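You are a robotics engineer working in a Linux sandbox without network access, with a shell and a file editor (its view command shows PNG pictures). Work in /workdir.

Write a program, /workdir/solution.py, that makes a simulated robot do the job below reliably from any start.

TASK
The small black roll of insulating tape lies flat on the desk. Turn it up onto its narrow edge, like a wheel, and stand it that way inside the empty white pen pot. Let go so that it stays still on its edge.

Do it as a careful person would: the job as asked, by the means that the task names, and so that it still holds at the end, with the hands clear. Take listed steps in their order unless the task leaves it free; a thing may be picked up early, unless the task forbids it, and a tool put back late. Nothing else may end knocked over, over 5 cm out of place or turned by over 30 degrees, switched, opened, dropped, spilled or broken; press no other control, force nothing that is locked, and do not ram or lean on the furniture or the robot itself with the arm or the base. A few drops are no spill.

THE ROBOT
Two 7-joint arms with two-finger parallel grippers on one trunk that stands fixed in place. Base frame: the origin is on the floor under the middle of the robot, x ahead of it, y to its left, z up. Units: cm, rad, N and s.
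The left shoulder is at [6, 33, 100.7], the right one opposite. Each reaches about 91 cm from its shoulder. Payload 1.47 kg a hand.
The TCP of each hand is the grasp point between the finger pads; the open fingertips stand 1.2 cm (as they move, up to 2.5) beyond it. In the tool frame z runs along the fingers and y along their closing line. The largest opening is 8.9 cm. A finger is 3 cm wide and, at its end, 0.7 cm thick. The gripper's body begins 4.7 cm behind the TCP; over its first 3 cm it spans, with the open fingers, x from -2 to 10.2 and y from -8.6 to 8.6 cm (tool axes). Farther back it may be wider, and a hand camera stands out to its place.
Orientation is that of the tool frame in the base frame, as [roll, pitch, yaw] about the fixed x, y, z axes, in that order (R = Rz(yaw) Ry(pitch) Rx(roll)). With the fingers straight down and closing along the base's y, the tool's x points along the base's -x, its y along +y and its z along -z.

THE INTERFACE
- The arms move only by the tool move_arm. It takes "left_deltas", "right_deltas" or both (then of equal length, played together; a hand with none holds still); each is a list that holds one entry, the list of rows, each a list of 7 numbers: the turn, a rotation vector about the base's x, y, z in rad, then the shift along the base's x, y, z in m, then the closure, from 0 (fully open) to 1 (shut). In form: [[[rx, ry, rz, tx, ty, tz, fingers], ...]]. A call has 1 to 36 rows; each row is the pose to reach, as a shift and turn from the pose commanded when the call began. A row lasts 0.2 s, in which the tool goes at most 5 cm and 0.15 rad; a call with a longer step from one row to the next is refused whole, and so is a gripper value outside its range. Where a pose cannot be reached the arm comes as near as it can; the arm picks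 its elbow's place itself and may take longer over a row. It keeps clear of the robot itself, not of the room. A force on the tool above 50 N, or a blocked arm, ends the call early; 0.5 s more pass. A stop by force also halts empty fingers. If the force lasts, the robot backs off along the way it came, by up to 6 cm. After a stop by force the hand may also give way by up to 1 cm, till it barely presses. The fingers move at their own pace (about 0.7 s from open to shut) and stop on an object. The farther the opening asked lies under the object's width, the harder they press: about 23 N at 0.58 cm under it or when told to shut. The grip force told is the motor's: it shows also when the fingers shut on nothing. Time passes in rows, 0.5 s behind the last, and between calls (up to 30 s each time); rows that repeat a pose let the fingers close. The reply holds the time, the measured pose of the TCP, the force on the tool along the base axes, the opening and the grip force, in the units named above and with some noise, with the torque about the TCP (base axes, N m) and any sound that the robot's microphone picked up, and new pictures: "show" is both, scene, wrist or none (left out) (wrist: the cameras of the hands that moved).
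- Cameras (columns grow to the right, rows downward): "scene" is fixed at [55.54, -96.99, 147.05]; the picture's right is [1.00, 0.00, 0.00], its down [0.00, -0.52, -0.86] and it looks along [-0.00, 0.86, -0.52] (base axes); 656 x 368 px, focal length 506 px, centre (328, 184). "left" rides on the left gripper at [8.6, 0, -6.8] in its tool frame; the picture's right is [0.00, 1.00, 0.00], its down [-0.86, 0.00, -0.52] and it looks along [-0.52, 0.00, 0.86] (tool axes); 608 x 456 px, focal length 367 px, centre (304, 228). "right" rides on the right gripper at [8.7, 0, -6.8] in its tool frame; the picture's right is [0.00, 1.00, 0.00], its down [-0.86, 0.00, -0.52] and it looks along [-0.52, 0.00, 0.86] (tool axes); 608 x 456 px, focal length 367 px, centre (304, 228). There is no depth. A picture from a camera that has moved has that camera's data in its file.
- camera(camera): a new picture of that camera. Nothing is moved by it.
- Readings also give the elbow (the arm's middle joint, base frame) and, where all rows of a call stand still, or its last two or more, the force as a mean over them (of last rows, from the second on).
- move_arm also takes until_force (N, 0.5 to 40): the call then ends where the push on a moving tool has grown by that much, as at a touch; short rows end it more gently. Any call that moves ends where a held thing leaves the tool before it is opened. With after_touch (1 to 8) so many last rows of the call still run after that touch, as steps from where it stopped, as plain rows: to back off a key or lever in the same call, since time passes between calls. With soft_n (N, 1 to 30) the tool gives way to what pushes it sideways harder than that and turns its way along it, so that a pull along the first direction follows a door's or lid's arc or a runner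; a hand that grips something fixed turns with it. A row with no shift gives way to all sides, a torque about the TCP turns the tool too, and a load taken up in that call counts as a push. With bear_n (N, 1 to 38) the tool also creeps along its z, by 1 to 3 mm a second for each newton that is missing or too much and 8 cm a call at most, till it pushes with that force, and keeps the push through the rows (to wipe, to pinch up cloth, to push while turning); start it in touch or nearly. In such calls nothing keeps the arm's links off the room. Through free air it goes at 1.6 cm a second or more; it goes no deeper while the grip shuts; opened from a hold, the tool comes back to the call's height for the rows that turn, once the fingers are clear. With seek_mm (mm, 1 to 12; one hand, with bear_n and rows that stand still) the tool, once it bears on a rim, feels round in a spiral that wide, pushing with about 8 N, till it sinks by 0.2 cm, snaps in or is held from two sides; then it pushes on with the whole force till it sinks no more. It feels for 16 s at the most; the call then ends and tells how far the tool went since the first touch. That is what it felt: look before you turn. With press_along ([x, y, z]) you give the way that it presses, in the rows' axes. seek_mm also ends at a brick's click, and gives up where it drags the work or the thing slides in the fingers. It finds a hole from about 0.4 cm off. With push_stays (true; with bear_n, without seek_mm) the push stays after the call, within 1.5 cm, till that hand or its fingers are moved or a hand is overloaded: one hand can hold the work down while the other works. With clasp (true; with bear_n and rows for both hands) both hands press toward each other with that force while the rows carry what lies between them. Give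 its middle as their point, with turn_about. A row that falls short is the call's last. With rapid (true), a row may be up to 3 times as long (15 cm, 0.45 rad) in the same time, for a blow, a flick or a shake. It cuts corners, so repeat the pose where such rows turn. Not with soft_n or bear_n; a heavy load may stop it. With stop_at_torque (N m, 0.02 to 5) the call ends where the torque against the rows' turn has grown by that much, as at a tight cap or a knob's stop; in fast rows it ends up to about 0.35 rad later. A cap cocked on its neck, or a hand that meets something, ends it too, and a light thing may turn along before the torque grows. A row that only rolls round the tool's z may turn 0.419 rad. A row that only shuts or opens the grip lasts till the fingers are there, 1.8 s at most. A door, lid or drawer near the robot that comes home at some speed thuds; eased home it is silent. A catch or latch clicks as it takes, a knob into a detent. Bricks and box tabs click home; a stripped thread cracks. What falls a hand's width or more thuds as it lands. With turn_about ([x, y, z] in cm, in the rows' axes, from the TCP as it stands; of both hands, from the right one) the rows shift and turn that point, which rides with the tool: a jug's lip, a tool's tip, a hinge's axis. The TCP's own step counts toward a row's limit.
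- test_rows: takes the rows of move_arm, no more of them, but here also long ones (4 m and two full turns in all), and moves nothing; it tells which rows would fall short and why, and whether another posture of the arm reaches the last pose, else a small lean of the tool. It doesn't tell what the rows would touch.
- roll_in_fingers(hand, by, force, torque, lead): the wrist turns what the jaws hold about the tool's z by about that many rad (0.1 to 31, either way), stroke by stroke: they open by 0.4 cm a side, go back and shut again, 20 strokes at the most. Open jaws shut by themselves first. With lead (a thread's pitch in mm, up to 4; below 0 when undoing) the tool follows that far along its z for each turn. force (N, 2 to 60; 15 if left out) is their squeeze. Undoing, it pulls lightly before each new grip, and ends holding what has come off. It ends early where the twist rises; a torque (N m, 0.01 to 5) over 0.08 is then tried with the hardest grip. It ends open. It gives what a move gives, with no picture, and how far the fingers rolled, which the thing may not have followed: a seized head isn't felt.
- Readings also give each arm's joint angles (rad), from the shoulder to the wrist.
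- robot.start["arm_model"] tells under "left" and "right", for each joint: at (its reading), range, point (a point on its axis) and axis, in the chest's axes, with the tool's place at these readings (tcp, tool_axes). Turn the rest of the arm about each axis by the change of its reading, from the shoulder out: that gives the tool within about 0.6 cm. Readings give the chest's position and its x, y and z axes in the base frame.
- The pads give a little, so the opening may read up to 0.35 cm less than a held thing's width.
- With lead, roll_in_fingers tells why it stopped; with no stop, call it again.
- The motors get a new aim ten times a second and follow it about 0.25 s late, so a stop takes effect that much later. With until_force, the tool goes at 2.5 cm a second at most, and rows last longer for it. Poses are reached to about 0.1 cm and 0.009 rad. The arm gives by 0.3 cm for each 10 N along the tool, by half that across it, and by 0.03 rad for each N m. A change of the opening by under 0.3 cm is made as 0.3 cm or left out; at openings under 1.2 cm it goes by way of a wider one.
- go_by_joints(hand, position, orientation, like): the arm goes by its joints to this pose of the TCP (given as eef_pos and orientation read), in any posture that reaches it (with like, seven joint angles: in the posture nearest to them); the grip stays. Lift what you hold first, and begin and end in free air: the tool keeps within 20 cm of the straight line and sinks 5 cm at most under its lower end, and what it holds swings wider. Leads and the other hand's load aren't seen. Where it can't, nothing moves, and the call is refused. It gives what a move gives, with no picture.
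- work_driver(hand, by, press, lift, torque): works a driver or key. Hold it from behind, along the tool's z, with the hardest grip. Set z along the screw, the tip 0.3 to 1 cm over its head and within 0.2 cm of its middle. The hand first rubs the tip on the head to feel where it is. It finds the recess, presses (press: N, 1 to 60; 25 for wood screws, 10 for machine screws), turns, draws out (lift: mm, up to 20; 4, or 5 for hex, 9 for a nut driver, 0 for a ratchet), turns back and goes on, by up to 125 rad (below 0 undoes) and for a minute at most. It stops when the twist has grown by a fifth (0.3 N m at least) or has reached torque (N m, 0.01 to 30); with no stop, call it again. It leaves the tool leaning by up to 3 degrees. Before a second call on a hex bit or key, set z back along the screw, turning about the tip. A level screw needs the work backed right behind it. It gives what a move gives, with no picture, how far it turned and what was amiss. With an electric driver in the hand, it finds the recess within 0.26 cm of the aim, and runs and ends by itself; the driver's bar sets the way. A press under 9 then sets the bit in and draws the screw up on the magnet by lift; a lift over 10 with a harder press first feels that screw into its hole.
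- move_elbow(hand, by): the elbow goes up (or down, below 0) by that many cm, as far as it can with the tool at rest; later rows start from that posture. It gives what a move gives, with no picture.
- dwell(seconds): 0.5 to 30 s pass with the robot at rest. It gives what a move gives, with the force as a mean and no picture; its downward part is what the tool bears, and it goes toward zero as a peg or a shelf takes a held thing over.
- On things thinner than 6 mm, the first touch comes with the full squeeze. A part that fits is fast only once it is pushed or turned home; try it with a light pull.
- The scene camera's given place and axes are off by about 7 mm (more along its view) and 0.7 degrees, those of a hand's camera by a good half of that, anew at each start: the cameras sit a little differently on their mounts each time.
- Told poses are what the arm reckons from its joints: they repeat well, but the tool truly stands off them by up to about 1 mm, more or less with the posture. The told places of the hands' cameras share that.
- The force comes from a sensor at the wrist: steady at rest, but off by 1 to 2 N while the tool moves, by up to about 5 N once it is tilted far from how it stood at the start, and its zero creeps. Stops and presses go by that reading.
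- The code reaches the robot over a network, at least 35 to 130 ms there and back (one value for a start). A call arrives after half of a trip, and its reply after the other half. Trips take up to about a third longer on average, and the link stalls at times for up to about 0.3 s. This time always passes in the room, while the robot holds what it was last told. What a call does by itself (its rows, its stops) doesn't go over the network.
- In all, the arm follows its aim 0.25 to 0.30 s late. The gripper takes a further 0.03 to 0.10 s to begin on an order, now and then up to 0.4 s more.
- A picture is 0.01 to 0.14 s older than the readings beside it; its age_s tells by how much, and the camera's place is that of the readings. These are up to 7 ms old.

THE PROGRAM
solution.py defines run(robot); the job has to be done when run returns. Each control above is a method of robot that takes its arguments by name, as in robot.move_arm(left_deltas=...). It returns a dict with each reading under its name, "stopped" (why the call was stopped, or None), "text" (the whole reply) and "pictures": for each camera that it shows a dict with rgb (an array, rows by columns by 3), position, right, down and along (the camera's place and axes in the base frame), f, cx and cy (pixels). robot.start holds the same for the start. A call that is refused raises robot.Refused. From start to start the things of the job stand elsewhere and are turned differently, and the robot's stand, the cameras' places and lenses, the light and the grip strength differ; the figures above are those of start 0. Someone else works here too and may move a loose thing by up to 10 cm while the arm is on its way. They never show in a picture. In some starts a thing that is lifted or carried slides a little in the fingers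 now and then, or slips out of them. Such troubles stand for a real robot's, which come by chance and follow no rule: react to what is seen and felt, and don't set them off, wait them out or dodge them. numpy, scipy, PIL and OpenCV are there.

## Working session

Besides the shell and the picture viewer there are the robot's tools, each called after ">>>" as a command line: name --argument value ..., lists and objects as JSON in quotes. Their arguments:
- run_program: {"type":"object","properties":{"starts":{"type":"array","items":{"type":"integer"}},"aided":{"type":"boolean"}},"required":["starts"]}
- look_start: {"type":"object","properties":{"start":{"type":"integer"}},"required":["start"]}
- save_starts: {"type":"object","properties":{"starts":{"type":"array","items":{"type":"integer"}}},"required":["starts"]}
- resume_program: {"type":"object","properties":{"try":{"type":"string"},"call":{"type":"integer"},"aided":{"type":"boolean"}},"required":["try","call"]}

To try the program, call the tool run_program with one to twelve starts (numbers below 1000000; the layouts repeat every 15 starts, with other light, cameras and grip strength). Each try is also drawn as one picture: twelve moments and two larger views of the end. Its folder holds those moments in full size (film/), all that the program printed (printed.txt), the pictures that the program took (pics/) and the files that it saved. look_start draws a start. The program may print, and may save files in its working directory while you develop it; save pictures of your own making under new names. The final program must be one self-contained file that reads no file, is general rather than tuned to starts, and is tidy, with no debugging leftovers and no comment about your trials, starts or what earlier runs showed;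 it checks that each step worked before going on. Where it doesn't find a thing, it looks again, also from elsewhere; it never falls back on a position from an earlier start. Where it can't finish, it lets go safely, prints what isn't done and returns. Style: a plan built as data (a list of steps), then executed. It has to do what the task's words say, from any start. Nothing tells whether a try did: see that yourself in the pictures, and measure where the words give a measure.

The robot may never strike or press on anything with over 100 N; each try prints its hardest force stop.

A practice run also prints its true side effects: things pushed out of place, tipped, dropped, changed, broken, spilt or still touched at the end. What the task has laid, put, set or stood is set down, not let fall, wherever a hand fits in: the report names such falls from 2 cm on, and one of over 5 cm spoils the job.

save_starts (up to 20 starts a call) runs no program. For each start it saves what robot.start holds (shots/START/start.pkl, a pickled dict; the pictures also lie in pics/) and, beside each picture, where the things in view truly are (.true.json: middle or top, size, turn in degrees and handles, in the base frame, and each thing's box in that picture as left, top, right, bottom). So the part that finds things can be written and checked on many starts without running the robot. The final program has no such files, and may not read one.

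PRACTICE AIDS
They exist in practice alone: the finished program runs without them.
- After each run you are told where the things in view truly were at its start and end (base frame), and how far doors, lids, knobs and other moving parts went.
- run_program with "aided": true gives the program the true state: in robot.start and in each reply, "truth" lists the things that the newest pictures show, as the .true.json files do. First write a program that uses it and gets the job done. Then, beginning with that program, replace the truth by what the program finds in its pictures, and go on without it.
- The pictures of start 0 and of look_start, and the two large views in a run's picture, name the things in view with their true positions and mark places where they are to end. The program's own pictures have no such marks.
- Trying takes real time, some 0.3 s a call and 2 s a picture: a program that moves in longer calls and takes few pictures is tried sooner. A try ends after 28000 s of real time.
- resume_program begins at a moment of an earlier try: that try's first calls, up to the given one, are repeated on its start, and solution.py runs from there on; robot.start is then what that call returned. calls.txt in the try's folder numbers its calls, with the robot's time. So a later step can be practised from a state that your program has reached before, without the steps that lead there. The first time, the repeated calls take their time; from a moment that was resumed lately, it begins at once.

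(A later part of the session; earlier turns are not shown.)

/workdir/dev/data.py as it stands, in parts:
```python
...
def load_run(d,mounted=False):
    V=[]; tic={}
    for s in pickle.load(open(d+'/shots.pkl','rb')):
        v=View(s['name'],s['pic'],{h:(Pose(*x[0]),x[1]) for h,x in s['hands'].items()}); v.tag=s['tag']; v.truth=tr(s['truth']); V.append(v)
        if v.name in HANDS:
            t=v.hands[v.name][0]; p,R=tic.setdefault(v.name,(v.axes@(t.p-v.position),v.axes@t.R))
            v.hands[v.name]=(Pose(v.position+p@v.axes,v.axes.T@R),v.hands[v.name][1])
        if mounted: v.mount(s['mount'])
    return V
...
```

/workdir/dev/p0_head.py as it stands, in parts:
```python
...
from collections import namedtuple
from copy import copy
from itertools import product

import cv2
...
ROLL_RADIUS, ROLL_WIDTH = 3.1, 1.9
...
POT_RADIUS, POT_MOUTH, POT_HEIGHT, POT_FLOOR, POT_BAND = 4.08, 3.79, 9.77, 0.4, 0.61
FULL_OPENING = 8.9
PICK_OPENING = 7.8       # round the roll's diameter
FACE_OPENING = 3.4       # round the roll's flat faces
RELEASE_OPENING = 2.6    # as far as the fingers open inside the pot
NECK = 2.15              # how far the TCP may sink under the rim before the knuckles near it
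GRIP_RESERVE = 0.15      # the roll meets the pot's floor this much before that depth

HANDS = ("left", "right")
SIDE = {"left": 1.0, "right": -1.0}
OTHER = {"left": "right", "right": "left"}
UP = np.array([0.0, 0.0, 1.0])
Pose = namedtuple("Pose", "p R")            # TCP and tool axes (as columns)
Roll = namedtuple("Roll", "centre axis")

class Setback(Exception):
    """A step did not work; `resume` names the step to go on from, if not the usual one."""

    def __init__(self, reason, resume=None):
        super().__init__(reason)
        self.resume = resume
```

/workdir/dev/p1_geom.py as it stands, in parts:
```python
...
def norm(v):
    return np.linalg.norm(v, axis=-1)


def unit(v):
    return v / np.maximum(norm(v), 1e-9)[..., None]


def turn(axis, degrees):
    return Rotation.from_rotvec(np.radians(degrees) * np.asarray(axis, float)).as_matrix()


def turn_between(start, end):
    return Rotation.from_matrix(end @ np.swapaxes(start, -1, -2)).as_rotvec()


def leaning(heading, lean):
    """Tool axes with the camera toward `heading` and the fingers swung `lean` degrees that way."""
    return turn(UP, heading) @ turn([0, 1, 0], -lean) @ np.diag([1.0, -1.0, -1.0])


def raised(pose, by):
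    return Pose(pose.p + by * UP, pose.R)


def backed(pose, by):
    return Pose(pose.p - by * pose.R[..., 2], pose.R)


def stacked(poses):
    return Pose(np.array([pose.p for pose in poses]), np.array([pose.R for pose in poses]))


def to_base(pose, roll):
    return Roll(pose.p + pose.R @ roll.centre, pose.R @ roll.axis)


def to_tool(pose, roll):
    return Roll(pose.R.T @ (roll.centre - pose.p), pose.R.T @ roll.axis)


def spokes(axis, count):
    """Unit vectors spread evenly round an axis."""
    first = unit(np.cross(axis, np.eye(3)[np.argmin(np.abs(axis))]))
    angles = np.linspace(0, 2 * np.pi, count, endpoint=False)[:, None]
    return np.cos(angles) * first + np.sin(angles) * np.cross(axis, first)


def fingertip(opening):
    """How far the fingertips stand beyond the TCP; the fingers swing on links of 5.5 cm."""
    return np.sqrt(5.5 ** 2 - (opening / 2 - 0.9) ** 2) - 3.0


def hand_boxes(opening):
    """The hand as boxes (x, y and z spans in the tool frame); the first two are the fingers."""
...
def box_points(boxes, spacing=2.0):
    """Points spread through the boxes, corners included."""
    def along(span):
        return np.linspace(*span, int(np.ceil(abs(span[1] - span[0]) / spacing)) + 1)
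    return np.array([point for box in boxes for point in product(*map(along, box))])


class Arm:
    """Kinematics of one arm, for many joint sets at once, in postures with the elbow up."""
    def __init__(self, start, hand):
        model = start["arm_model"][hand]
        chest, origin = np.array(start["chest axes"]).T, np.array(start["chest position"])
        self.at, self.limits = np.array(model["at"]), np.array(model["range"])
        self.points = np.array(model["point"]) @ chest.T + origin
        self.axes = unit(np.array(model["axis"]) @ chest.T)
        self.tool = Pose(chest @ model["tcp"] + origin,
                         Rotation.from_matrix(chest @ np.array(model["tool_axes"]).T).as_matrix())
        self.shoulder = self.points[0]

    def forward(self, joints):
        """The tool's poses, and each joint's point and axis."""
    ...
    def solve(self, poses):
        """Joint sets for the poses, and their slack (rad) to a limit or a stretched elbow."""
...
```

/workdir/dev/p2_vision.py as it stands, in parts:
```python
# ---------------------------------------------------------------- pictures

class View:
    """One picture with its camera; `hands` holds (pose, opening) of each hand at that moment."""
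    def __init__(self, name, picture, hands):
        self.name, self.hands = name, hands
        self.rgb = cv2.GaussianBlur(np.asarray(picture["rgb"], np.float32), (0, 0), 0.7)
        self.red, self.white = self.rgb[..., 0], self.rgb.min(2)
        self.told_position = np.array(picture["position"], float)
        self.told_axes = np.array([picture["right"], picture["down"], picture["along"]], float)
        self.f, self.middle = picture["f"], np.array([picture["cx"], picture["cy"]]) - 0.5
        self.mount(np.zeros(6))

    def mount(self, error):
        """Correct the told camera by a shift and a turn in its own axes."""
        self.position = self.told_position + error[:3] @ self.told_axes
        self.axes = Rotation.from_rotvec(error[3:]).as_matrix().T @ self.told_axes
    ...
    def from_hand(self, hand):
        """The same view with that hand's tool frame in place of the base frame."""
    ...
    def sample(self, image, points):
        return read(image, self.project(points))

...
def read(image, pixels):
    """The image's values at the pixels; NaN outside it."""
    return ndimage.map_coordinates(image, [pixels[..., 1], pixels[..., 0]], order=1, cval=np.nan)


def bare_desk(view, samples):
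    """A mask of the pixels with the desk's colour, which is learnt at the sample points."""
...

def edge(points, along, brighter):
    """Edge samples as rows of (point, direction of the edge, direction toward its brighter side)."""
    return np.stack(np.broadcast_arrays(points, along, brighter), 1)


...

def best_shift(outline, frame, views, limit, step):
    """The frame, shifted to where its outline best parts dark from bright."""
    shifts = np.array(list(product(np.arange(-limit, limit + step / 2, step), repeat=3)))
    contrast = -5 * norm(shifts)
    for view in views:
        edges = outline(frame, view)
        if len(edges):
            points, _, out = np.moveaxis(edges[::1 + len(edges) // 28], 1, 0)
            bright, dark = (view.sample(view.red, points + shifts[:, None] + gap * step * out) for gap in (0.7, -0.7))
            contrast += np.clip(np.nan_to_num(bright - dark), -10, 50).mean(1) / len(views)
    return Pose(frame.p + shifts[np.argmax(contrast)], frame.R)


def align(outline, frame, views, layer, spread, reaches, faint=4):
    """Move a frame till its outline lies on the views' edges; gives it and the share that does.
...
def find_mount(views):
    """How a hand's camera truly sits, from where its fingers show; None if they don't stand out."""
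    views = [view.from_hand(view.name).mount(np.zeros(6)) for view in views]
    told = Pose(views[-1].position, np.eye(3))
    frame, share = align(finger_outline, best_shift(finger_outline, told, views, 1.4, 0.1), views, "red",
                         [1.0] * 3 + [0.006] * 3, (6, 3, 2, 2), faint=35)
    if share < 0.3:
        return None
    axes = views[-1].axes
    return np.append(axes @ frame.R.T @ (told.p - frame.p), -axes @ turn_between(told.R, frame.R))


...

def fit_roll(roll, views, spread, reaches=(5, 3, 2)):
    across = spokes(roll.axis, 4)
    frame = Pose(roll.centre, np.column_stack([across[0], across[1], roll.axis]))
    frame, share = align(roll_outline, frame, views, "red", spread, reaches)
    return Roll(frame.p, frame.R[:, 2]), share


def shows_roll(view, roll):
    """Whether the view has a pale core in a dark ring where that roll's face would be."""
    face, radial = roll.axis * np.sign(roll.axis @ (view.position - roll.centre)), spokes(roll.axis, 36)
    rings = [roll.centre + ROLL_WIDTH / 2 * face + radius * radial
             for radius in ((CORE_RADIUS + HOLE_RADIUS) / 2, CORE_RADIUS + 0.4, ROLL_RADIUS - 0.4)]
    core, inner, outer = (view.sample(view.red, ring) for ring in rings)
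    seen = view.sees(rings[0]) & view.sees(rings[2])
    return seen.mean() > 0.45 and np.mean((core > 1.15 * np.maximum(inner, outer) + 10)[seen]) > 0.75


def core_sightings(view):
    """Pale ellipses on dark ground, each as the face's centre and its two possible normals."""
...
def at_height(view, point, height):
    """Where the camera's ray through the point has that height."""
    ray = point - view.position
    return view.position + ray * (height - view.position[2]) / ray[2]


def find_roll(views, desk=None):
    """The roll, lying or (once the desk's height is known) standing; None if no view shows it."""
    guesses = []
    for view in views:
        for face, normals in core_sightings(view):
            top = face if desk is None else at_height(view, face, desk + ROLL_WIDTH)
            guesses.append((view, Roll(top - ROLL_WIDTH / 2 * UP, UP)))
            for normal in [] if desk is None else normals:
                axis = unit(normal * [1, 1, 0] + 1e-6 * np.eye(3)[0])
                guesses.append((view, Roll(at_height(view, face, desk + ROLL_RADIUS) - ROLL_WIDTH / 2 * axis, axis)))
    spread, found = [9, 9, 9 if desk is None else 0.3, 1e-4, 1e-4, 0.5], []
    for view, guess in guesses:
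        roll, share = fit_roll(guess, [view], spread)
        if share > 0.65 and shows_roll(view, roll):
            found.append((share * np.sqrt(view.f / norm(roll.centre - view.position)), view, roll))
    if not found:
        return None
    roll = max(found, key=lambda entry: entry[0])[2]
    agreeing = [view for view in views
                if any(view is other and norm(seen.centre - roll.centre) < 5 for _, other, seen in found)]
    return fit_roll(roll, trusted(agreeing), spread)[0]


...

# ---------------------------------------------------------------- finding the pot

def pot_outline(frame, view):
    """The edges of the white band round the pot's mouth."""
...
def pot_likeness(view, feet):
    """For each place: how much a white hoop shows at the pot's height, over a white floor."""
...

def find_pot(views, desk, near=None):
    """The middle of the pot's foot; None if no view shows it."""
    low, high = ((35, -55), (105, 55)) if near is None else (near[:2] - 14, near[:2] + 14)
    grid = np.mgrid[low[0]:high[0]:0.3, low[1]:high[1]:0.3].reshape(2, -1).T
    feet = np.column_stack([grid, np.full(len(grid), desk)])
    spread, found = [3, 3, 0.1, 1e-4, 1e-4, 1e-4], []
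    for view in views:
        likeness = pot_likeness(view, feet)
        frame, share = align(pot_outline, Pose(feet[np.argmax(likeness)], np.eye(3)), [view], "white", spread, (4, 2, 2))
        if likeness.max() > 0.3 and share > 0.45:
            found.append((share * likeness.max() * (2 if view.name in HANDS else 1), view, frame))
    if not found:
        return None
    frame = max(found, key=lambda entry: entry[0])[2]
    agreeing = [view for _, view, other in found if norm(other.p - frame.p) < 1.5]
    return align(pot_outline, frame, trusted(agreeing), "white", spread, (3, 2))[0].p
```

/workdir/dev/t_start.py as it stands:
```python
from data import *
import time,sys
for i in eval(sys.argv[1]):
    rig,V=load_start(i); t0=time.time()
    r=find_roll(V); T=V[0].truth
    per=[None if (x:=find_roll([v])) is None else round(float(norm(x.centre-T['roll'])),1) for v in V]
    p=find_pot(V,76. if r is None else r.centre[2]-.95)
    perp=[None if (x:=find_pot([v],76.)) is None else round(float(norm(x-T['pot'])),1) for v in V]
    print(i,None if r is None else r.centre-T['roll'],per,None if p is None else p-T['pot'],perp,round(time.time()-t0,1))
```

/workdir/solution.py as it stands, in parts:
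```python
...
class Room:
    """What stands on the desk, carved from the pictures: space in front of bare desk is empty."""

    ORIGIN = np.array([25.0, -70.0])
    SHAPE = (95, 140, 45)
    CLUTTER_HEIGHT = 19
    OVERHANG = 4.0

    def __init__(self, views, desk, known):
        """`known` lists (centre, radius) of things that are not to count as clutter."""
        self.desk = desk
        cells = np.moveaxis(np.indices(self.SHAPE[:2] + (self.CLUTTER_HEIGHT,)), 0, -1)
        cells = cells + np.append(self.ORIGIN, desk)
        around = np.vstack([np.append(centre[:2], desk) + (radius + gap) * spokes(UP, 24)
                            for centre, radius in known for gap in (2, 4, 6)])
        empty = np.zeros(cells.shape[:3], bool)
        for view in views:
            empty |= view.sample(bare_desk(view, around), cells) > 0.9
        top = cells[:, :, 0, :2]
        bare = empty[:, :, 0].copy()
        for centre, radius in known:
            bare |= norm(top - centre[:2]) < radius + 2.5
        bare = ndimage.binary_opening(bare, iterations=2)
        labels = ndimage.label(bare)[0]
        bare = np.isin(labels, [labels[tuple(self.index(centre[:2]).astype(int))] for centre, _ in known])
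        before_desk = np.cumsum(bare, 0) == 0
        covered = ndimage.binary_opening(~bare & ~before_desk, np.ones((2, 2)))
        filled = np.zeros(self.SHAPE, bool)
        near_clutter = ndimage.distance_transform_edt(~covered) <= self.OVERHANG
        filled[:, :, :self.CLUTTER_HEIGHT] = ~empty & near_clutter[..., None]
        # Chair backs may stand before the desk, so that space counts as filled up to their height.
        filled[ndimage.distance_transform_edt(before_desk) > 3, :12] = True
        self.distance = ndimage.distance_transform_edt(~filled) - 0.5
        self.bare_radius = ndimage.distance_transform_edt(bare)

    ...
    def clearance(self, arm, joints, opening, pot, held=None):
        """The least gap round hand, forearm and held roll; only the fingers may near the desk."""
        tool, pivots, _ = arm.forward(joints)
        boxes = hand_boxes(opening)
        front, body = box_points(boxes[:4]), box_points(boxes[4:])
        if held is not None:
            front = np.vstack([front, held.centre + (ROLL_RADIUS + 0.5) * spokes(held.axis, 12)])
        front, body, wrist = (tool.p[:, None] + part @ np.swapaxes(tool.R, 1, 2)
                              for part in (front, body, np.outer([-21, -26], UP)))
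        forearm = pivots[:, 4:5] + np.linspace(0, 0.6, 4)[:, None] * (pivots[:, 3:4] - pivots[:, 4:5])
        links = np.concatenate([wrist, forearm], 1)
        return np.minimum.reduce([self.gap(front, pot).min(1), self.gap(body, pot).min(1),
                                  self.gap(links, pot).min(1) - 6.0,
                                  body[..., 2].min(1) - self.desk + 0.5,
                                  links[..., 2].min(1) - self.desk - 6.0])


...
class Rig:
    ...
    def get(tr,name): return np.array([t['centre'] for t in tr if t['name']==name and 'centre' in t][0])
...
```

View /workdir/v.png

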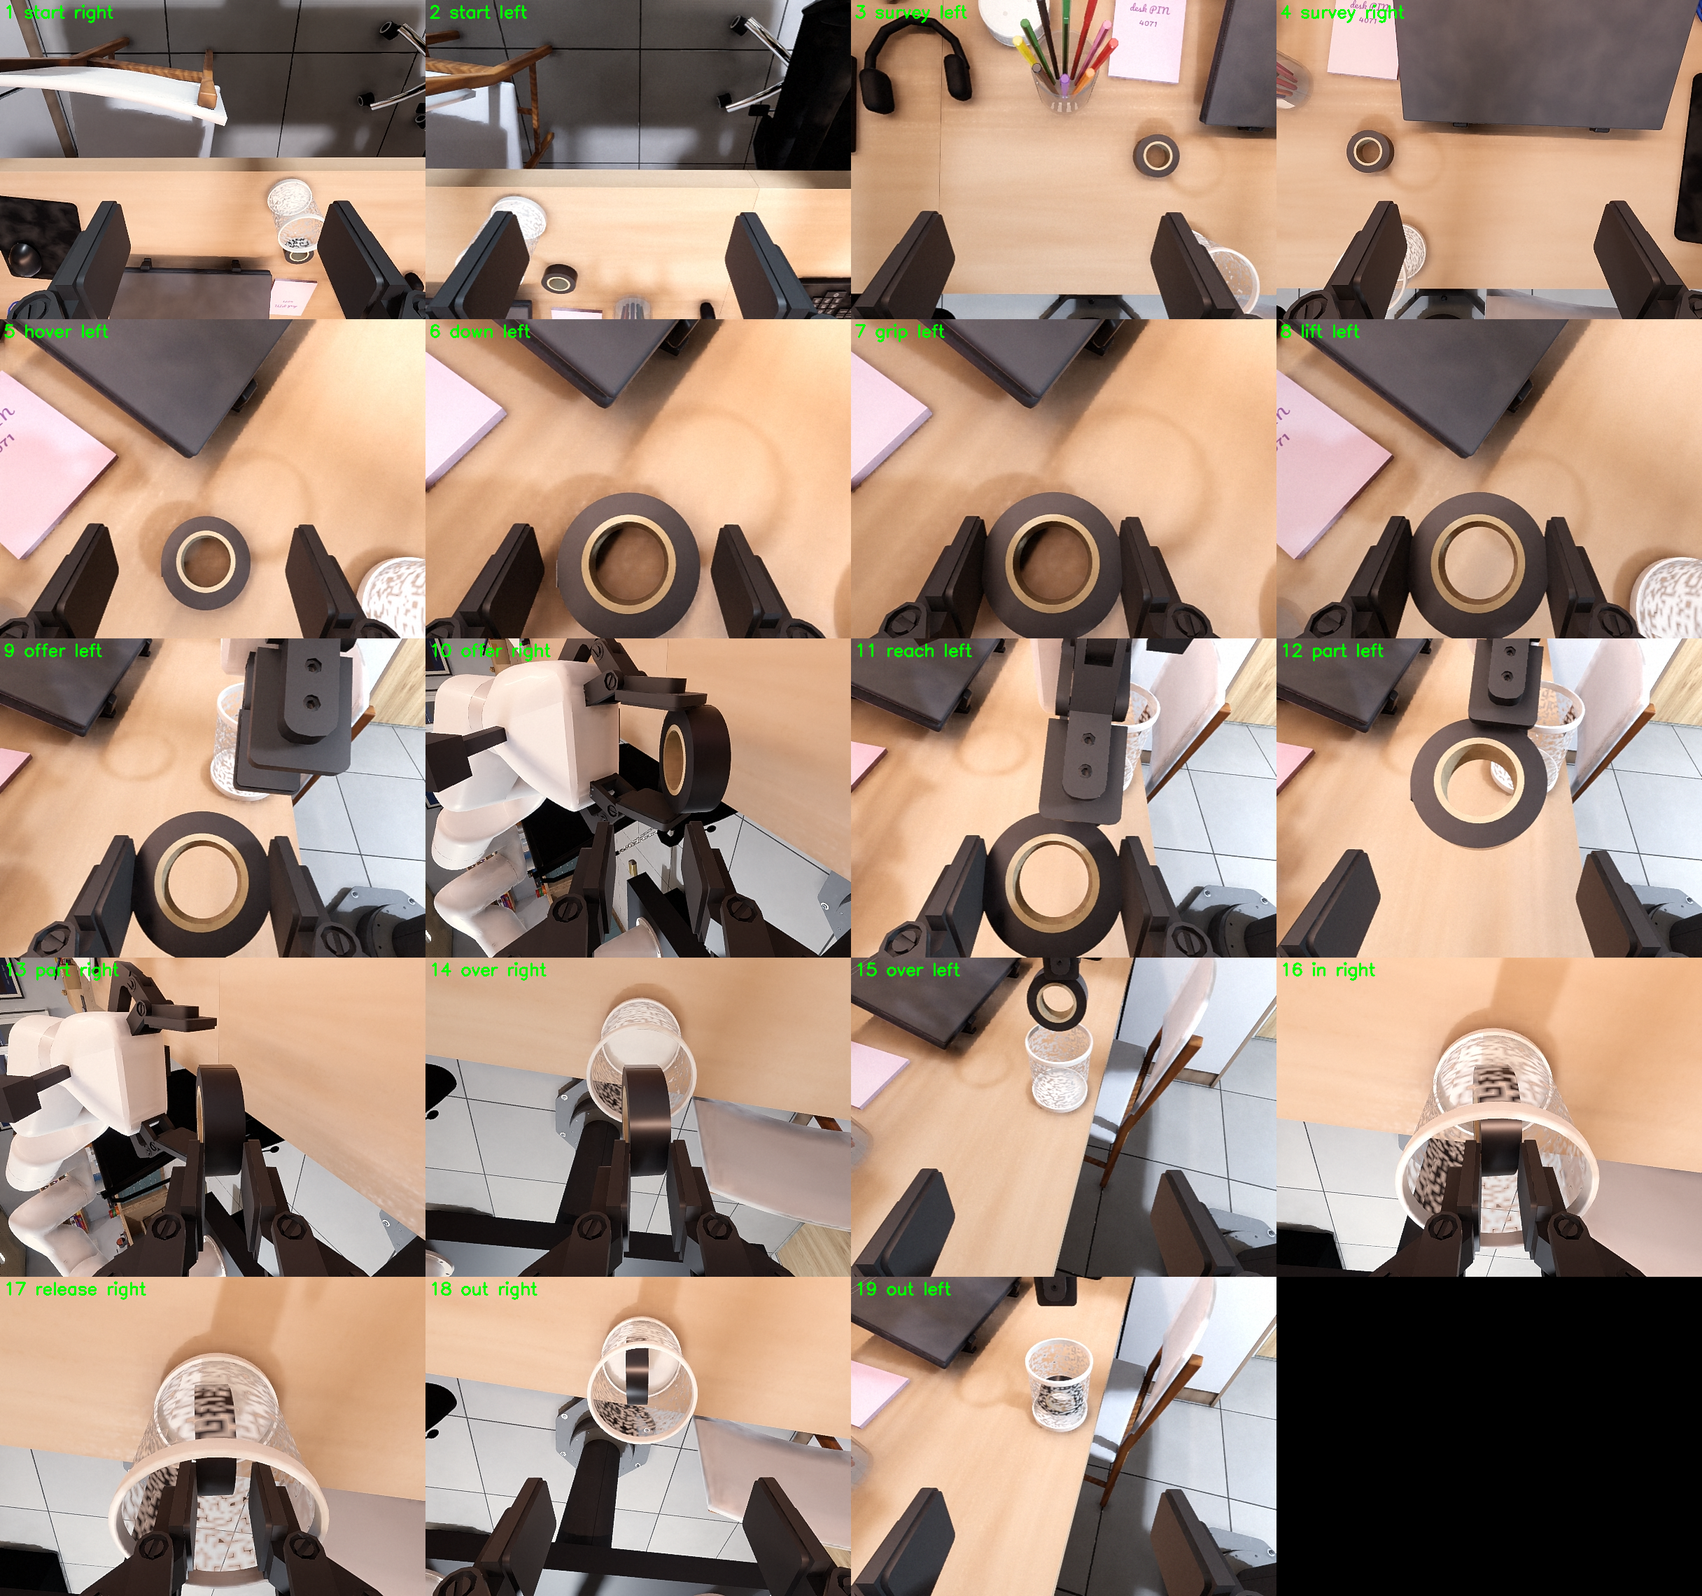

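```bash
cd /workdir/dev; mkdir -p old; cp p[0-5]_*.py old/
python - <<'E'
s=open('p0_head.py').read()
s=s.replace("from copy import copy\n","from copy import copy\nfrom functools import partial\n")
s=s[:s.index("class Setback")]+'''class Setback(Exception):
    """A step did not work."""


def require(condition, trouble):
    if not condition:
        raise Setback(trouble)


'''
s=s.replace('''HANDS = ("left", "right")''','''CAMERA_PLACE, CAMERA_TILT = np.array([8.6, 0.0, -6.8]), 31.0

HANDS = ("left", "right")''')
open('p0_head.py','w').write(s)

s=open('p1_geom.py').read()
s=s.replace('''def fingertip(opening):''','''def frame_of(roll):
    across = spokes(roll.axis, 4)
    return Pose(roll.centre, np.column_stack([across[0], across[1], roll.axis]))


def stands(roll):
    return abs(roll.axis[2]) < 0.2


def fingertip(opening):''')
open('p1_geom.py','w').write(s)

s=open('p2_vision.py').read()
s=s.replace('''        self.mount(np.zeros(6))

    def mount(self, error):
        """Correct the told camera by a shift and a turn in its own axes."""
''','''        self.mount(None)

    def mount(self, error):
        """Correct the told camera by a shift and a turn in its own axes, if these are known."""
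        self.exact = error is not None
        error = error if self.exact else np.zeros(6)
''')
s=s.replace("view.from_hand(view.name).mount(np.zeros(6))","view.from_hand(view.name).mount(None)")
a=s.index("def fit_roll"); b=s.index("def shows_roll")
s=s[:a]+'''def fit_roll(roll, views, spread):
    frame, share = align(roll_outline, frame_of(roll), views, "red", spread, (5, 3, 2))
    return Roll(frame.p, frame.R[:, 2]), share


'''+s[b:]
a=s.index("def find_roll"); b=s.index("# ---------------------------------------------------------------- finding the pot")
s=s[:a]+'''def roll_guesses(view, desk):
    """(likelihood, roll, spread) for each way in which a core seen could be lying, standing or leaning."""
    for face, normals in core_sightings(view):
        yield 0.95, Roll(face - ROLL_WIDTH / 2 * UP, UP), [9, 9, 9] + LEVEL
        for normal in [] if desk is None else normals:
            axis = unit(normal * [1, 1, 0] + [1e-6, 0, 0])
            centre = at_height(view, face, desk + ROLL_RADIUS) - ROLL_WIDTH / 2 * axis
            yield 0.95, Roll(centre, axis), [9, 9, 0.3] + LEVEL
            yield 0.85, Roll(face - ROLL_WIDTH / 2 * normal, normal), [9, 9, 9, 0.5, 0.5, 0.5]
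        if desk is not None:
            centre = at_height(view, face, desk + ROLL_WIDTH) - ROLL_WIDTH / 2 * UP
            yield 1.0, Roll(centre, UP), [9, 9, 0.3] + LEVEL


def find_roll(views, desk=None):
    """The roll, which is taken to lie flat while the desk's height is unknown; None if no view shows it."""
    found = []
    for view in views:
        for likelihood, guess, spread in roll_guesses(view, desk):
            roll, share = fit_roll(guess, [view], spread)
            on_desk = norm(roll.centre[:2]) < 115 and (
                55 < roll.centre[2] < 100 if desk is None else -1 < roll.centre[2] - desk < 7)
            if share > 0.6 and on_desk and shows_roll(view, roll):
                sharpness = np.sqrt(view.f / norm(roll.centre - view.position))
                found.append((likelihood * share * sharpness, view, roll, spread))
    if not found:
        return None
    _, _, roll, spread = max(found, key=lambda entry: entry[0])
    agreeing = {view for _, view, other, _ in found if norm(other.centre - roll.centre) < 3}
    return fit_roll(roll, trusted(agreeing), spread)[0]


def find_held(held, views):
    """The roll between the fingers, from views in the tool frame; None if they don't show it."""
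    by_faces = abs(held.axis[1]) > 0.5
    spread = [2, 0.05, 2, 1e-4, 1e-4 if by_faces else 0.3, 1e-4]
    slid = Roll(best_shift(roll_outline, frame_of(held), views, (2.4, 0, 2.4), 0.1).p, held.axis)
    roll, share = max((fit_roll(guess, views, spread) for guess in (held, slid)), key=lambda fit: fit[1])
    return roll if share > 0.45 and any(shows_roll(view, roll) for view in views) else None


def trusted(views):
    """The views whose cameras' mounts are known, if there are any."""
    return [view for view in views if view.exact] or list(views)


'''+s[b:]
s=s.replace('''def best_shift(outline, frame, views, limit, step):
    """The frame, shifted to where its outline best parts dark from bright."""
    shifts = np.array(list(product(np.arange(-limit, limit + step / 2, step), repeat=3)))''','''def best_shift(outline, frame, views, limits, step):
    """The frame, shifted to where its outline best parts dark from bright."""
    shifts = np.array(list(product(*(np.arange(-limit, limit + step / 2, step) for limit in limits))))''')
s=s.replace("best_shift(finger_outline, told, views, 1.4, 0.1)","best_shift(finger_outline, told, views, [1.4] * 3, 0.1)")
s=s.replace('''def edge(points, along, brighter):''','''LEVEL = [1e-4, 1e-4, 0.5]      # the doubt about the turns of a thing that rests on the desk


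def edge(points, along, brighter):''')
a=s.index("def find_pot")
s=s[:a]+'''def find_pot(views, desk, last_seen=None):
    """The middle of the pot's foot; None if no view shows it."""
    low, high = ((35, -55), (105, 55)) if last_seen is None else (last_seen[:2] - 14, last_seen[:2] + 14)
    grid = np.mgrid[low[0]:high[0]:0.3, low[1]:high[1]:0.3].reshape(2, -1).T
    feet = np.column_stack([grid, np.full(len(grid), desk)])
    spread, found = [3, 3, 0.1] + LEVEL, []
    for view in views:
        likeness = pot_likeness(view, feet)
        guesses = [(feet[np.argmax(likeness)], 0.45)] if likeness.max() > 0.3 else []
        for guess, least_share in guesses + ([] if last_seen is None else [(last_seen, 0.6)]):
            frame, share = align(pot_outline, Pose(guess, np.eye(3)), [view], "white", spread, (4, 2, 2))
            if share > least_share and len(pot_outline(frame, view)) > 70:
                found.append((share * (2 if view.name in HANDS else 1), view, frame))
    if not found:
        return None
    frame = max(found, key=lambda entry: entry[0])[2]
    agreeing = {view for _, view, other in found if norm(other.p - frame.p) < 1.5}
    return align(pot_outline, frame, trusted(agreeing), "white", spread, (3, 2))[0].p


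def dark_patch(view, pot):
    """Middle, length and breadth of what is dark in the pot, seen from above; None if it is empty."""
    grid = np.moveaxis(np.mgrid[-4:4:0.05, -4:4:0.05], 0, -1)
    inside = norm(grid) < POT_MOUTH - 0.2
    light = view.sample(view.red, pot + (POT_FLOOR + ROLL_RADIUS) * UP + grid @ np.eye(3)[:2])
    dark = ndimage.binary_opening(inside & (light < 0.55 * np.nanpercentile(light[inside], 90)), iterations=5)
    if dark.mean() < 0.05:
        return None
    middle, sides, _ = cv2.minAreaRect(grid[dark].astype(np.float32))
    return np.array(middle), max(sides), min(sides)


'''
open('p2_vision.py','w').write(s)
E
cat > p3_room.py <<'E'
# ---------------------------------------------------------------- free space

def pot_gap(pot, points):
    beside = norm(points[..., :2] - pot[:2]) - POT_RADIUS
    above = points[..., 2] - pot[2] - POT_HEIGHT
    return np.hypot(np.maximum(beside, 0), np.maximum(above, 0)) + np.minimum(np.maximum(beside, above), 0)


def hand_gap(pose, opening, held, points):
    """Distance from the points to a hand with its wrist and what it holds."""
    boxes = hand_boxes(opening) + [((-5.5, 5.5), (-5.5, 5.5), (-32.0, -18.0))]
    if held is not None:
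        extent = ROLL_RADIUS * np.sqrt(1.001 - held.axis ** 2) + ROLL_WIDTH / 2 * np.abs(held.axis)
        boxes.append(np.column_stack([held.centre - extent, held.centre + extent]))
    local, gap = (points - pose.p) @ pose.R, np.inf
    for box in np.sort(boxes, 2):
        beyond = np.maximum(box[:, 0] - local, local - box[:, 1])
        gap = np.minimum(gap, norm(np.maximum(beyond, 0)) + np.minimum(beyond.max(-1), 0))
    return gap


class Room:
    """What stands on the desk, carved from the pictures: space in front of bare desk is empty."""

    ORIGIN = np.array([25.0, -70.0])
    SHAPE = (95, 140, 45)
    CLUTTER_HEIGHT = 19
    OVERHANG = 4.0

    def __init__(self, views, desk, known):
        """`known` lists (centre, radius) of things that are not to count as clutter."""
        self.desk, self.obstacles = desk, []
        cells = np.moveaxis(np.indices(self.SHAPE[:2] + (self.CLUTTER_HEIGHT,)), 0, -1)
        cells = cells + np.append(self.ORIGIN, desk)
        around = np.vstack([np.append(centre[:2], desk) + (radius + gap) * spokes(UP, 24)
                            for centre, radius in known for gap in (2, 4, 6)])
        empty = np.zeros(cells.shape[:3], bool)
        for view in views:
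            empty |= view.sample(bare_desk(view, around), cells) > 0.9
        top = cells[:, :, 0, :2]
        bare = empty[:, :, 0].copy()
        for centre, radius in known:
            bare |= norm(top - centre[:2]) < radius + 2.5
        bare = ndimage.binary_opening(bare, iterations=2)
        labels = ndimage.label(bare)[0]
        bare = np.isin(labels, [labels[norm(top - centre[:2]) < 1].max(initial=-1) for centre, _ in known])
        before_desk = np.cumsum(bare, 0) == 0
        covered = ndimage.binary_opening(~bare & ~before_desk, np.ones((2, 2)))
        filled = np.zeros(self.SHAPE, bool)
        near_clutter = ndimage.distance_transform_edt(~covered) <= self.OVERHANG
        filled[:, :, :self.CLUTTER_HEIGHT] = ~empty & near_clutter[..., None]
        # Chair backs may stand before the desk, so that space counts as filled up to their height.
        filled[ndimage.distance_transform_edt(before_desk) > 6, :10] = True
        self.distance = ndimage.distance_transform_edt(~filled) - 0.5
        self.bare_radius = ndimage.distance_transform_edt(bare)

    def including(self, gap, *thing):
        """The same room with one more obstacle, whose distance from points is gap(*thing, points)."""
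        room = copy(self)
        room.obstacles = self.obstacles + [partial(gap, *thing)]
        return room

    def index(self, points):
        corner = np.append(self.ORIGIN, self.desk)[:points.shape[-1]]
        return np.moveaxis(points - corner, -1, 0)

    def bare_round(self, points):
        """The radius of bare desk, free of obstacles too, under the points."""
        radius = ndimage.map_coordinates(self.bare_radius, self.index(points[..., :2]), order=1)
        feet = points[..., :2] @ np.eye(3)[:2] + self.desk * UP
        return np.minimum.reduce([radius] + [obstacle(feet) for obstacle in self.obstacles])

    def bare_spots(self, count):
        """Places ahead of the robot with much bare desk round them."""
        spots = np.array(list(product(np.arange(48.0, 85, 3), np.arange(-20.0, 21, 5), [self.desk])))
        return spots[np.argsort(0.05 * norm(spots[:, :2]) - np.minimum(self.bare_round(spots), 9))[:count]]

    def gap(self, points):
        clutter = ndimage.map_coordinates(self.distance, self.index(points), order=1, mode="nearest")
        return np.minimum.reduce([clutter] + [obstacle(points) for obstacle in self.obstacles])

    def clearance(self, arm, joints, opening, held=None):
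        """The least gap round hand, forearm and held roll; only the fingers may near the desk."""
        tool, pivots, _ = arm.forward(joints)
        boxes = hand_boxes(opening)
        front, body = box_points(boxes[:4]), box_points(boxes[4:])
        if held is not None:
            front = np.vstack([front, held.centre + (ROLL_RADIUS + 0.5) * spokes(held.axis, 12)])
        front, body, wrist = (tool.p[:, None] + part @ np.swapaxes(tool.R, 1, 2)
                              for part in (front, body, np.outer([-21, -26], UP)))
        forearm = pivots[:, 4:5] + np.linspace(0, 0.6, 4)[:, None] * (pivots[:, 3:4] - pivots[:, 4:5])
        links = np.concatenate([wrist, forearm], 1)
        return np.minimum.reduce([self.gap(front).min(1), self.gap(body).min(1), self.gap(links).min(1) - 6.0,
                                  body[..., 2].min(1) - self.desk + 0.5, links[..., 2].min(1) - self.desk - 6.0])


E
cat > p4_plan.py <<'E'
# ---------------------------------------------------------------- choice of poses

Choice = namedtuple("Choice", "merit pose")

HOVER = 7.0                                   # over a grasp, for a close look
POT_HOVER = POT_HEIGHT - POT_FLOOR + 2.0      # over the pose at the pot's floor
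STAND_OFF = 5.0                               # of the taking hand before and after the handover


def rate(room, arm, stages, opening, held=None, ample=3.5):
    """Merit of candidates that pass through all stages (stacked poses); -inf where one can't be used."""
    solved = [arm.solve(stage) for stage in stages]
    slack = np.min([slack for _, slack in solved], 0)
    wound = np.ptp([joints[:, 6] for joints, _ in solved], axis=0) > 2.0
    usable = (slack > 0.08) & ~wound
    gap = np.full(len(slack), -np.inf)
    if usable.any():
        gap[usable] = np.min([room.clearance(arm, joints[usable], opening, held) for joints, _ in solved], 0)
    merit = np.minimum(gap, 1.5) * 2 + np.minimum(gap, ample) + 5 * np.minimum(slack, 0.35)
    return np.where(gap > 0.3, merit - 0.15 * np.abs(solved[0][0][:, 6]), -np.inf)


def best(poses, merit):
    index = int(np.argmax(merit))
    return Choice(merit[index], Pose(poses.p[index], poses.R[index]))


def usable(choice, trouble):
    require(np.isfinite(choice.merit), trouble)
    return choice.pose


def face_hold(lean):
    """Where the roll sits in a hand that is to enter the pot with that lean."""
    drop = POT_HEIGHT - POT_FLOOR - ROLL_RADIUS + GRIP_RESERVE
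    below_neck = np.array([0.02 * lean, 0, -drop])
    return Roll(leaning(0, lean).T @ below_neck - NECK * UP, np.array([0.0, 1.0, 0.0]))


def placing(centre, held, R):
    """The pose with these axes that brings the held roll's centre to that place."""
    return Pose(centre - R @ held.centre, R)


def lean_of(R):
    return np.degrees(np.arcsin(R[..., 2, 0]))


def heading_of(way):
    return np.degrees(np.arctan2(way[1], way[0]))


def diameter_grasp(roll, heading, lean):
    """The pose whose pads close across the lying roll's diameter, just clear of what it lies on."""
    R = leaning(heading, lean)
    corner = (0.2 - ROLL_WIDTH / 2) * UP - 1.5 * (1 - lean / 55) * turn(UP, heading)[:, 0]
    upper = roll.axis * np.sign(roll.axis[2])
    tilt = turn(unit(np.cross(UP, upper)), np.degrees(np.arccos(min(upper[2], 1))))
    return Pose(roll.centre + tilt @ (corner + R @ [1.5, 0, -fingertip(2 * ROLL_RADIUS)]), tilt @ R)


def choose_diameter_grasp(room, arm, roll):
    options = list(product(range(-180, 180, 8), range(20, 51, 5)))
    poses = stacked([diameter_grasp(roll, *option) for option in options])
    merit = rate(room, arm, [poses, raised(poses, HOVER), raised(poses, 2 * HOVER)], PICK_OPENING)
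    heading, lean = np.array(options).T
    merit -= 0.02 * np.abs(lean - 25) + 0.012 * np.abs(heading + 75 * arm.side)
    finger_heights = poses.p[:, 2:] + poses.R[:, 2] @ box_points(hand_boxes(2 * ROLL_RADIUS)[:4]).T
    return best(poses, np.where(finger_heights.min(1) > room.desk - 0.5, merit, -np.inf))


def choose_face_grasp(room, arm, roll, hold):
    """The pose that takes the standing roll by its faces, so that it sits in the hand as `hold`."""
    poses = stacked([placing(roll.centre, hold, leaning(heading_of(roll.axis) + quarter, lean))
                     for quarter, lean in product((90, -90), range(-50, 51, 5))])
    merit = rate(room, arm, [poses, raised(poses, HOVER)], FACE_OPENING)
    return best(poses, merit - 0.02 * np.abs(lean_of(poses.R) - 10))


def choose_entry(room, arm, pot, held=None):
    """The pose at the pot's floor, for the roll as it is held or else as it had best be held."""
    poses = stacked([placing(pot + (POT_FLOOR + ROLL_RADIUS) * UP, held or face_hold(lean), leaning(heading, lean))
                     for heading, lean in product(range(-180, 180, 10), range(-24, 25, 3))])
    merit = rate(room, arm, [poses, raised(poses, POT_HOVER + 1)], RELEASE_OPENING)
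    to_rim = (pot[2] + POT_HEIGHT - poses.p[:, 2:]) / poses.R[:, 2, 2:]
    off_axis = norm((poses.p + to_rim * poses.R[:, :, 2] - pot)[:, :2])
    merit += 1.5 * np.abs(poses.R[:, 1, 1]) - 0.06 * np.abs(lean_of(poses.R)) - 3 * off_axis ** 2
    return best(poses, np.where(off_axis < 0.8, merit, -np.inf))


def free_side(held):
    """The way from the held roll's centre to the part of its rim that the fingers leave free."""
    outward = unit(np.cross([0, 1, 0], held.axis))
    return outward * np.sign(outward[0])


def levelling(held):
    """Tool axes with which a roll held across its diameter is level, its free side toward +x."""
    upper, side = held.axis * -np.sign(held.axis[2]), free_side(held)
    return np.array([side, np.cross(upper, side), upper])


def taking_pose(giving, held, hold, flip):
    """The pose that takes the giving hand's roll by its free side, so that it sits as `hold`."""
    outward, across = giving.R @ free_side(held), flip * giving.R @ held.axis
    inward = unit(hold.centre - (fingertip(ROLL_WIDTH) - 1.5) * UP)
    R = (np.column_stack([-outward, across, np.cross(-outward, across)])
         @ np.array([inward, hold.axis, np.cross(inward, hold.axis)]))
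    return placing(to_base(giving, held).centre, hold, R)


def choose_meeting(room, giver, taker, held, hold, pot):
    """Poses of both arms: low over bare desk, with the roll's free side tipped up to the taker."""
    giving, taking, centres = [], [], []
    for spot, height, swing, tip, flip in product(room.bare_spots(20), (8, 12, 17), (-20, 0, 20), (30, 45), (1, -1)):
        R = turn(UP, swing - 90 * giver.side) @ turn([0, 1, 0], -tip) @ levelling(held)
        centres.append(spot + height * UP)
        giving.append(placing(centres[-1], held, R))
        taking.append(taking_pose(giving[-1], held, hold, flip))
    giving, taking, centres = stacked(giving), stacked(taking), np.array(centres)
    merit = (rate(room, giver, [giving], FULL_OPENING, held)
             + rate(room, taker, [taking, backed(taking, STAND_OFF)], FACE_OPENING))
    merit += 0.4 * np.minimum(room.bare_round(centres), 10) - 0.15 * centres[:, 2] - 0.03 * norm(centres - pot)
    merit += 3 * np.minimum(-giving.R[:, 2, 2], -taking.R[:, 2, 2]) - 0.003 * centres[:, 1] ** 2
    return best(giving, merit), best(taking, merit)


def choose_set_down(room, arm, held):
    """The pose in which the held roll rests on bare desk: on its edge if held by its faces, else flat."""
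    by_faces = abs(held.axis[1]) > 0.5
    R, height = (leaning(0, 15), ROLL_RADIUS) if by_faces else (levelling(held), ROLL_WIDTH / 2)
    poses = stacked([placing(spot + height * UP, held, turn(UP, heading) @ R)
                     for spot, heading in product(room.bare_spots(20), range(-90, 91, 30))])
    merit = rate(room, arm, [poses, raised(poses, HOVER)], PICK_OPENING, held)
    return best(poses, merit + 0.3 * np.minimum(room.bare_round(poses.p), 10))


def looking(eye, heading, slant):
    """The pose whose camera stands at `eye` and looks toward `heading`, `slant` degrees off straight down."""
    R = leaning(heading, slant + CAMERA_TILT)
    return Pose(eye - R @ CAMERA_PLACE, R)


def choose_watch_post(room, arm, pot, aside, tried):
    """A pose from which the camera sees the pot and what hangs over it, about `aside` cm to the arm's side."""
    eyes = np.array(list(product(range(46, 80, 6), arm.side * np.arange(6, 45, 5), room.desk + np.array([31, 37, 43]))))
    sights = pot + POT_HEIGHT * UP - eyes
    slants = np.degrees(np.arctan2(norm(sights[:, :2]), -sights[:, 2]))
    poses = stacked([looking(eye, heading_of(sight), slant - 16) for eye, sight, slant in zip(eyes, sights, slants)])
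    merit = rate(room, arm, [poses], FULL_OPENING, ample=8)
    merit += 0.5 * np.minimum(arm.side * eyes[:, 1] - aside, 0) + 2 * np.abs(unit(sights[:, :2])[:, 1])
    merit -= 0.1 * norm(sights) + 0.1 * np.abs(slants - 44)
    for pose in tried:
        merit -= 6 * (norm(poses.p - pose.p) < 9)
    return best(poses, merit)


def choose_look_into(room, arm, pot):
    """A pose with the camera on the pot's axis."""
    poses = stacked([looking(pot + height * UP, heading, slant)
                     for height, heading, slant in product((26, 30), range(-120, 121, 20), (-15, -5, 5))])
    return best(poses, rate(room, arm, [poses], FULL_OPENING) - 0.1 * poses.p[:, 2])


E
python - <<'E'
s=open('p1_geom.py').read()
s=s.replace("        self.shoulder = self.points[0]\n","        self.shoulder, self.side = self.points[0], np.sign(self.points[0, 1])\n")
open('p1_geom.py','w').write(s)
s=open('p0_head.py').read()
s=s.replace('SIDE = {"left": 1.0, "right": -1.0}\n','')
open('p0_head.py','w').write(s)
E
cat > p5_rig.py <<'E'
# ---------------------------------------------------------------- moving

Way = namedtuple("Way", "spare poses joints")      # spare: by how much it is clearer than it has to be


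def find_way(room, arm, start, goal, opening, held):
    """The way to the goal with the least lift that keeps well clear, else the clearest one."""
    ways = []
    for lift, arrival in sorted(product((0, 4, 8, 13, 18), repeat=2), key=sum):
        corners = stacked([start, raised(start, lift), raised(goal, arrival), goal])
        joints, slack = arm.solve(corners)
        if (lift and slack[1] < 0) or (arrival and slack[2] < 0):
            continue
        counts = np.abs(np.diff(joints, axis=0)).max(1) / 0.05 + norm(np.diff(corners.p, axis=0)) / 3 + 2
        path, line = (np.vstack([np.linspace(a, b, int(n)) for a, b, n in zip(ends, ends[1:], counts)])
                      for ends in (joints, corners.p))
        poses = arm.forward(path)[0]
        line_path, slack = arm.solve(Pose(line, poses.R))
        if slack.min() > 0 and np.abs(np.diff(line_path, axis=0)).max() < 0.3:
            path, poses = line_path, Pose(line, poses.R)
        gaps = room.clearance(arm, path, opening, held)
        sag = min(start.p[2], goal.p[2], room.desk + 10) - poses.p[:, 2].min()
        gap, at_ends = min(gaps.min(), 4 - sag), min(gaps[0], max(gaps[-1], 0.8))
        ways.append(Way(gap - min(0.5, at_ends - 0.5), poses, path))
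        if gap >= min(2.5, at_ends - 0.3):
            break
    return max(ways, key=lambda way: way.spare)


def eased(rows):
    """Shares of a way, one a row, that start and end gently and never exceed 1 / rows a row."""
    count = int(np.ceil(rows)) + 3
    speeds = np.minimum(np.minimum(np.arange(1, count + 1), np.arange(count, 0, -1)) / 4, 1)
    return np.cumsum(speeds) / speeds.sum()


def paced(poses, step):
    """Rows along the stacked poses, of at most `step` cm each."""
    lengths = np.maximum(norm(np.diff(poses.p, axis=0)) / step, norm(turn_between(poses.R[:-1], poses.R[1:])) / 0.11)
    marks = np.append(0, np.cumsum(lengths + 1e-6))
    stops = np.minimum(eased(marks[-1]) * marks[-1], marks[-1])
    places = np.column_stack([np.interp(stops, marks, poses.p[:, k]) for k in range(3)])
    return [Pose(p, R) for p, R in zip(places, Slerp(marks, Rotation.from_matrix(poses.R))(stops).as_matrix())]


class Rig:
    """Moves and pictures, with the latest readings."""

    def __init__(self, robot):
        self.robot, self.readings = robot, robot.start
        self.arms = {hand: Arm(robot.start, hand) for hand in HANDS}
        self.asked = {hand: self.opening(hand) for hand in HANDS}
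        self.mounts, self.views, self.finger_views = {}, [], []
        self.tool_in_camera = {}
        for hand in HANDS:
            view, tool = View(hand, robot.start["pictures"][hand], {}), self.pose(hand)
            self.tool_in_camera[hand] = Pose(view.axes @ (tool.p - view.position), view.axes @ tool.R)

    def pose(self, hand):
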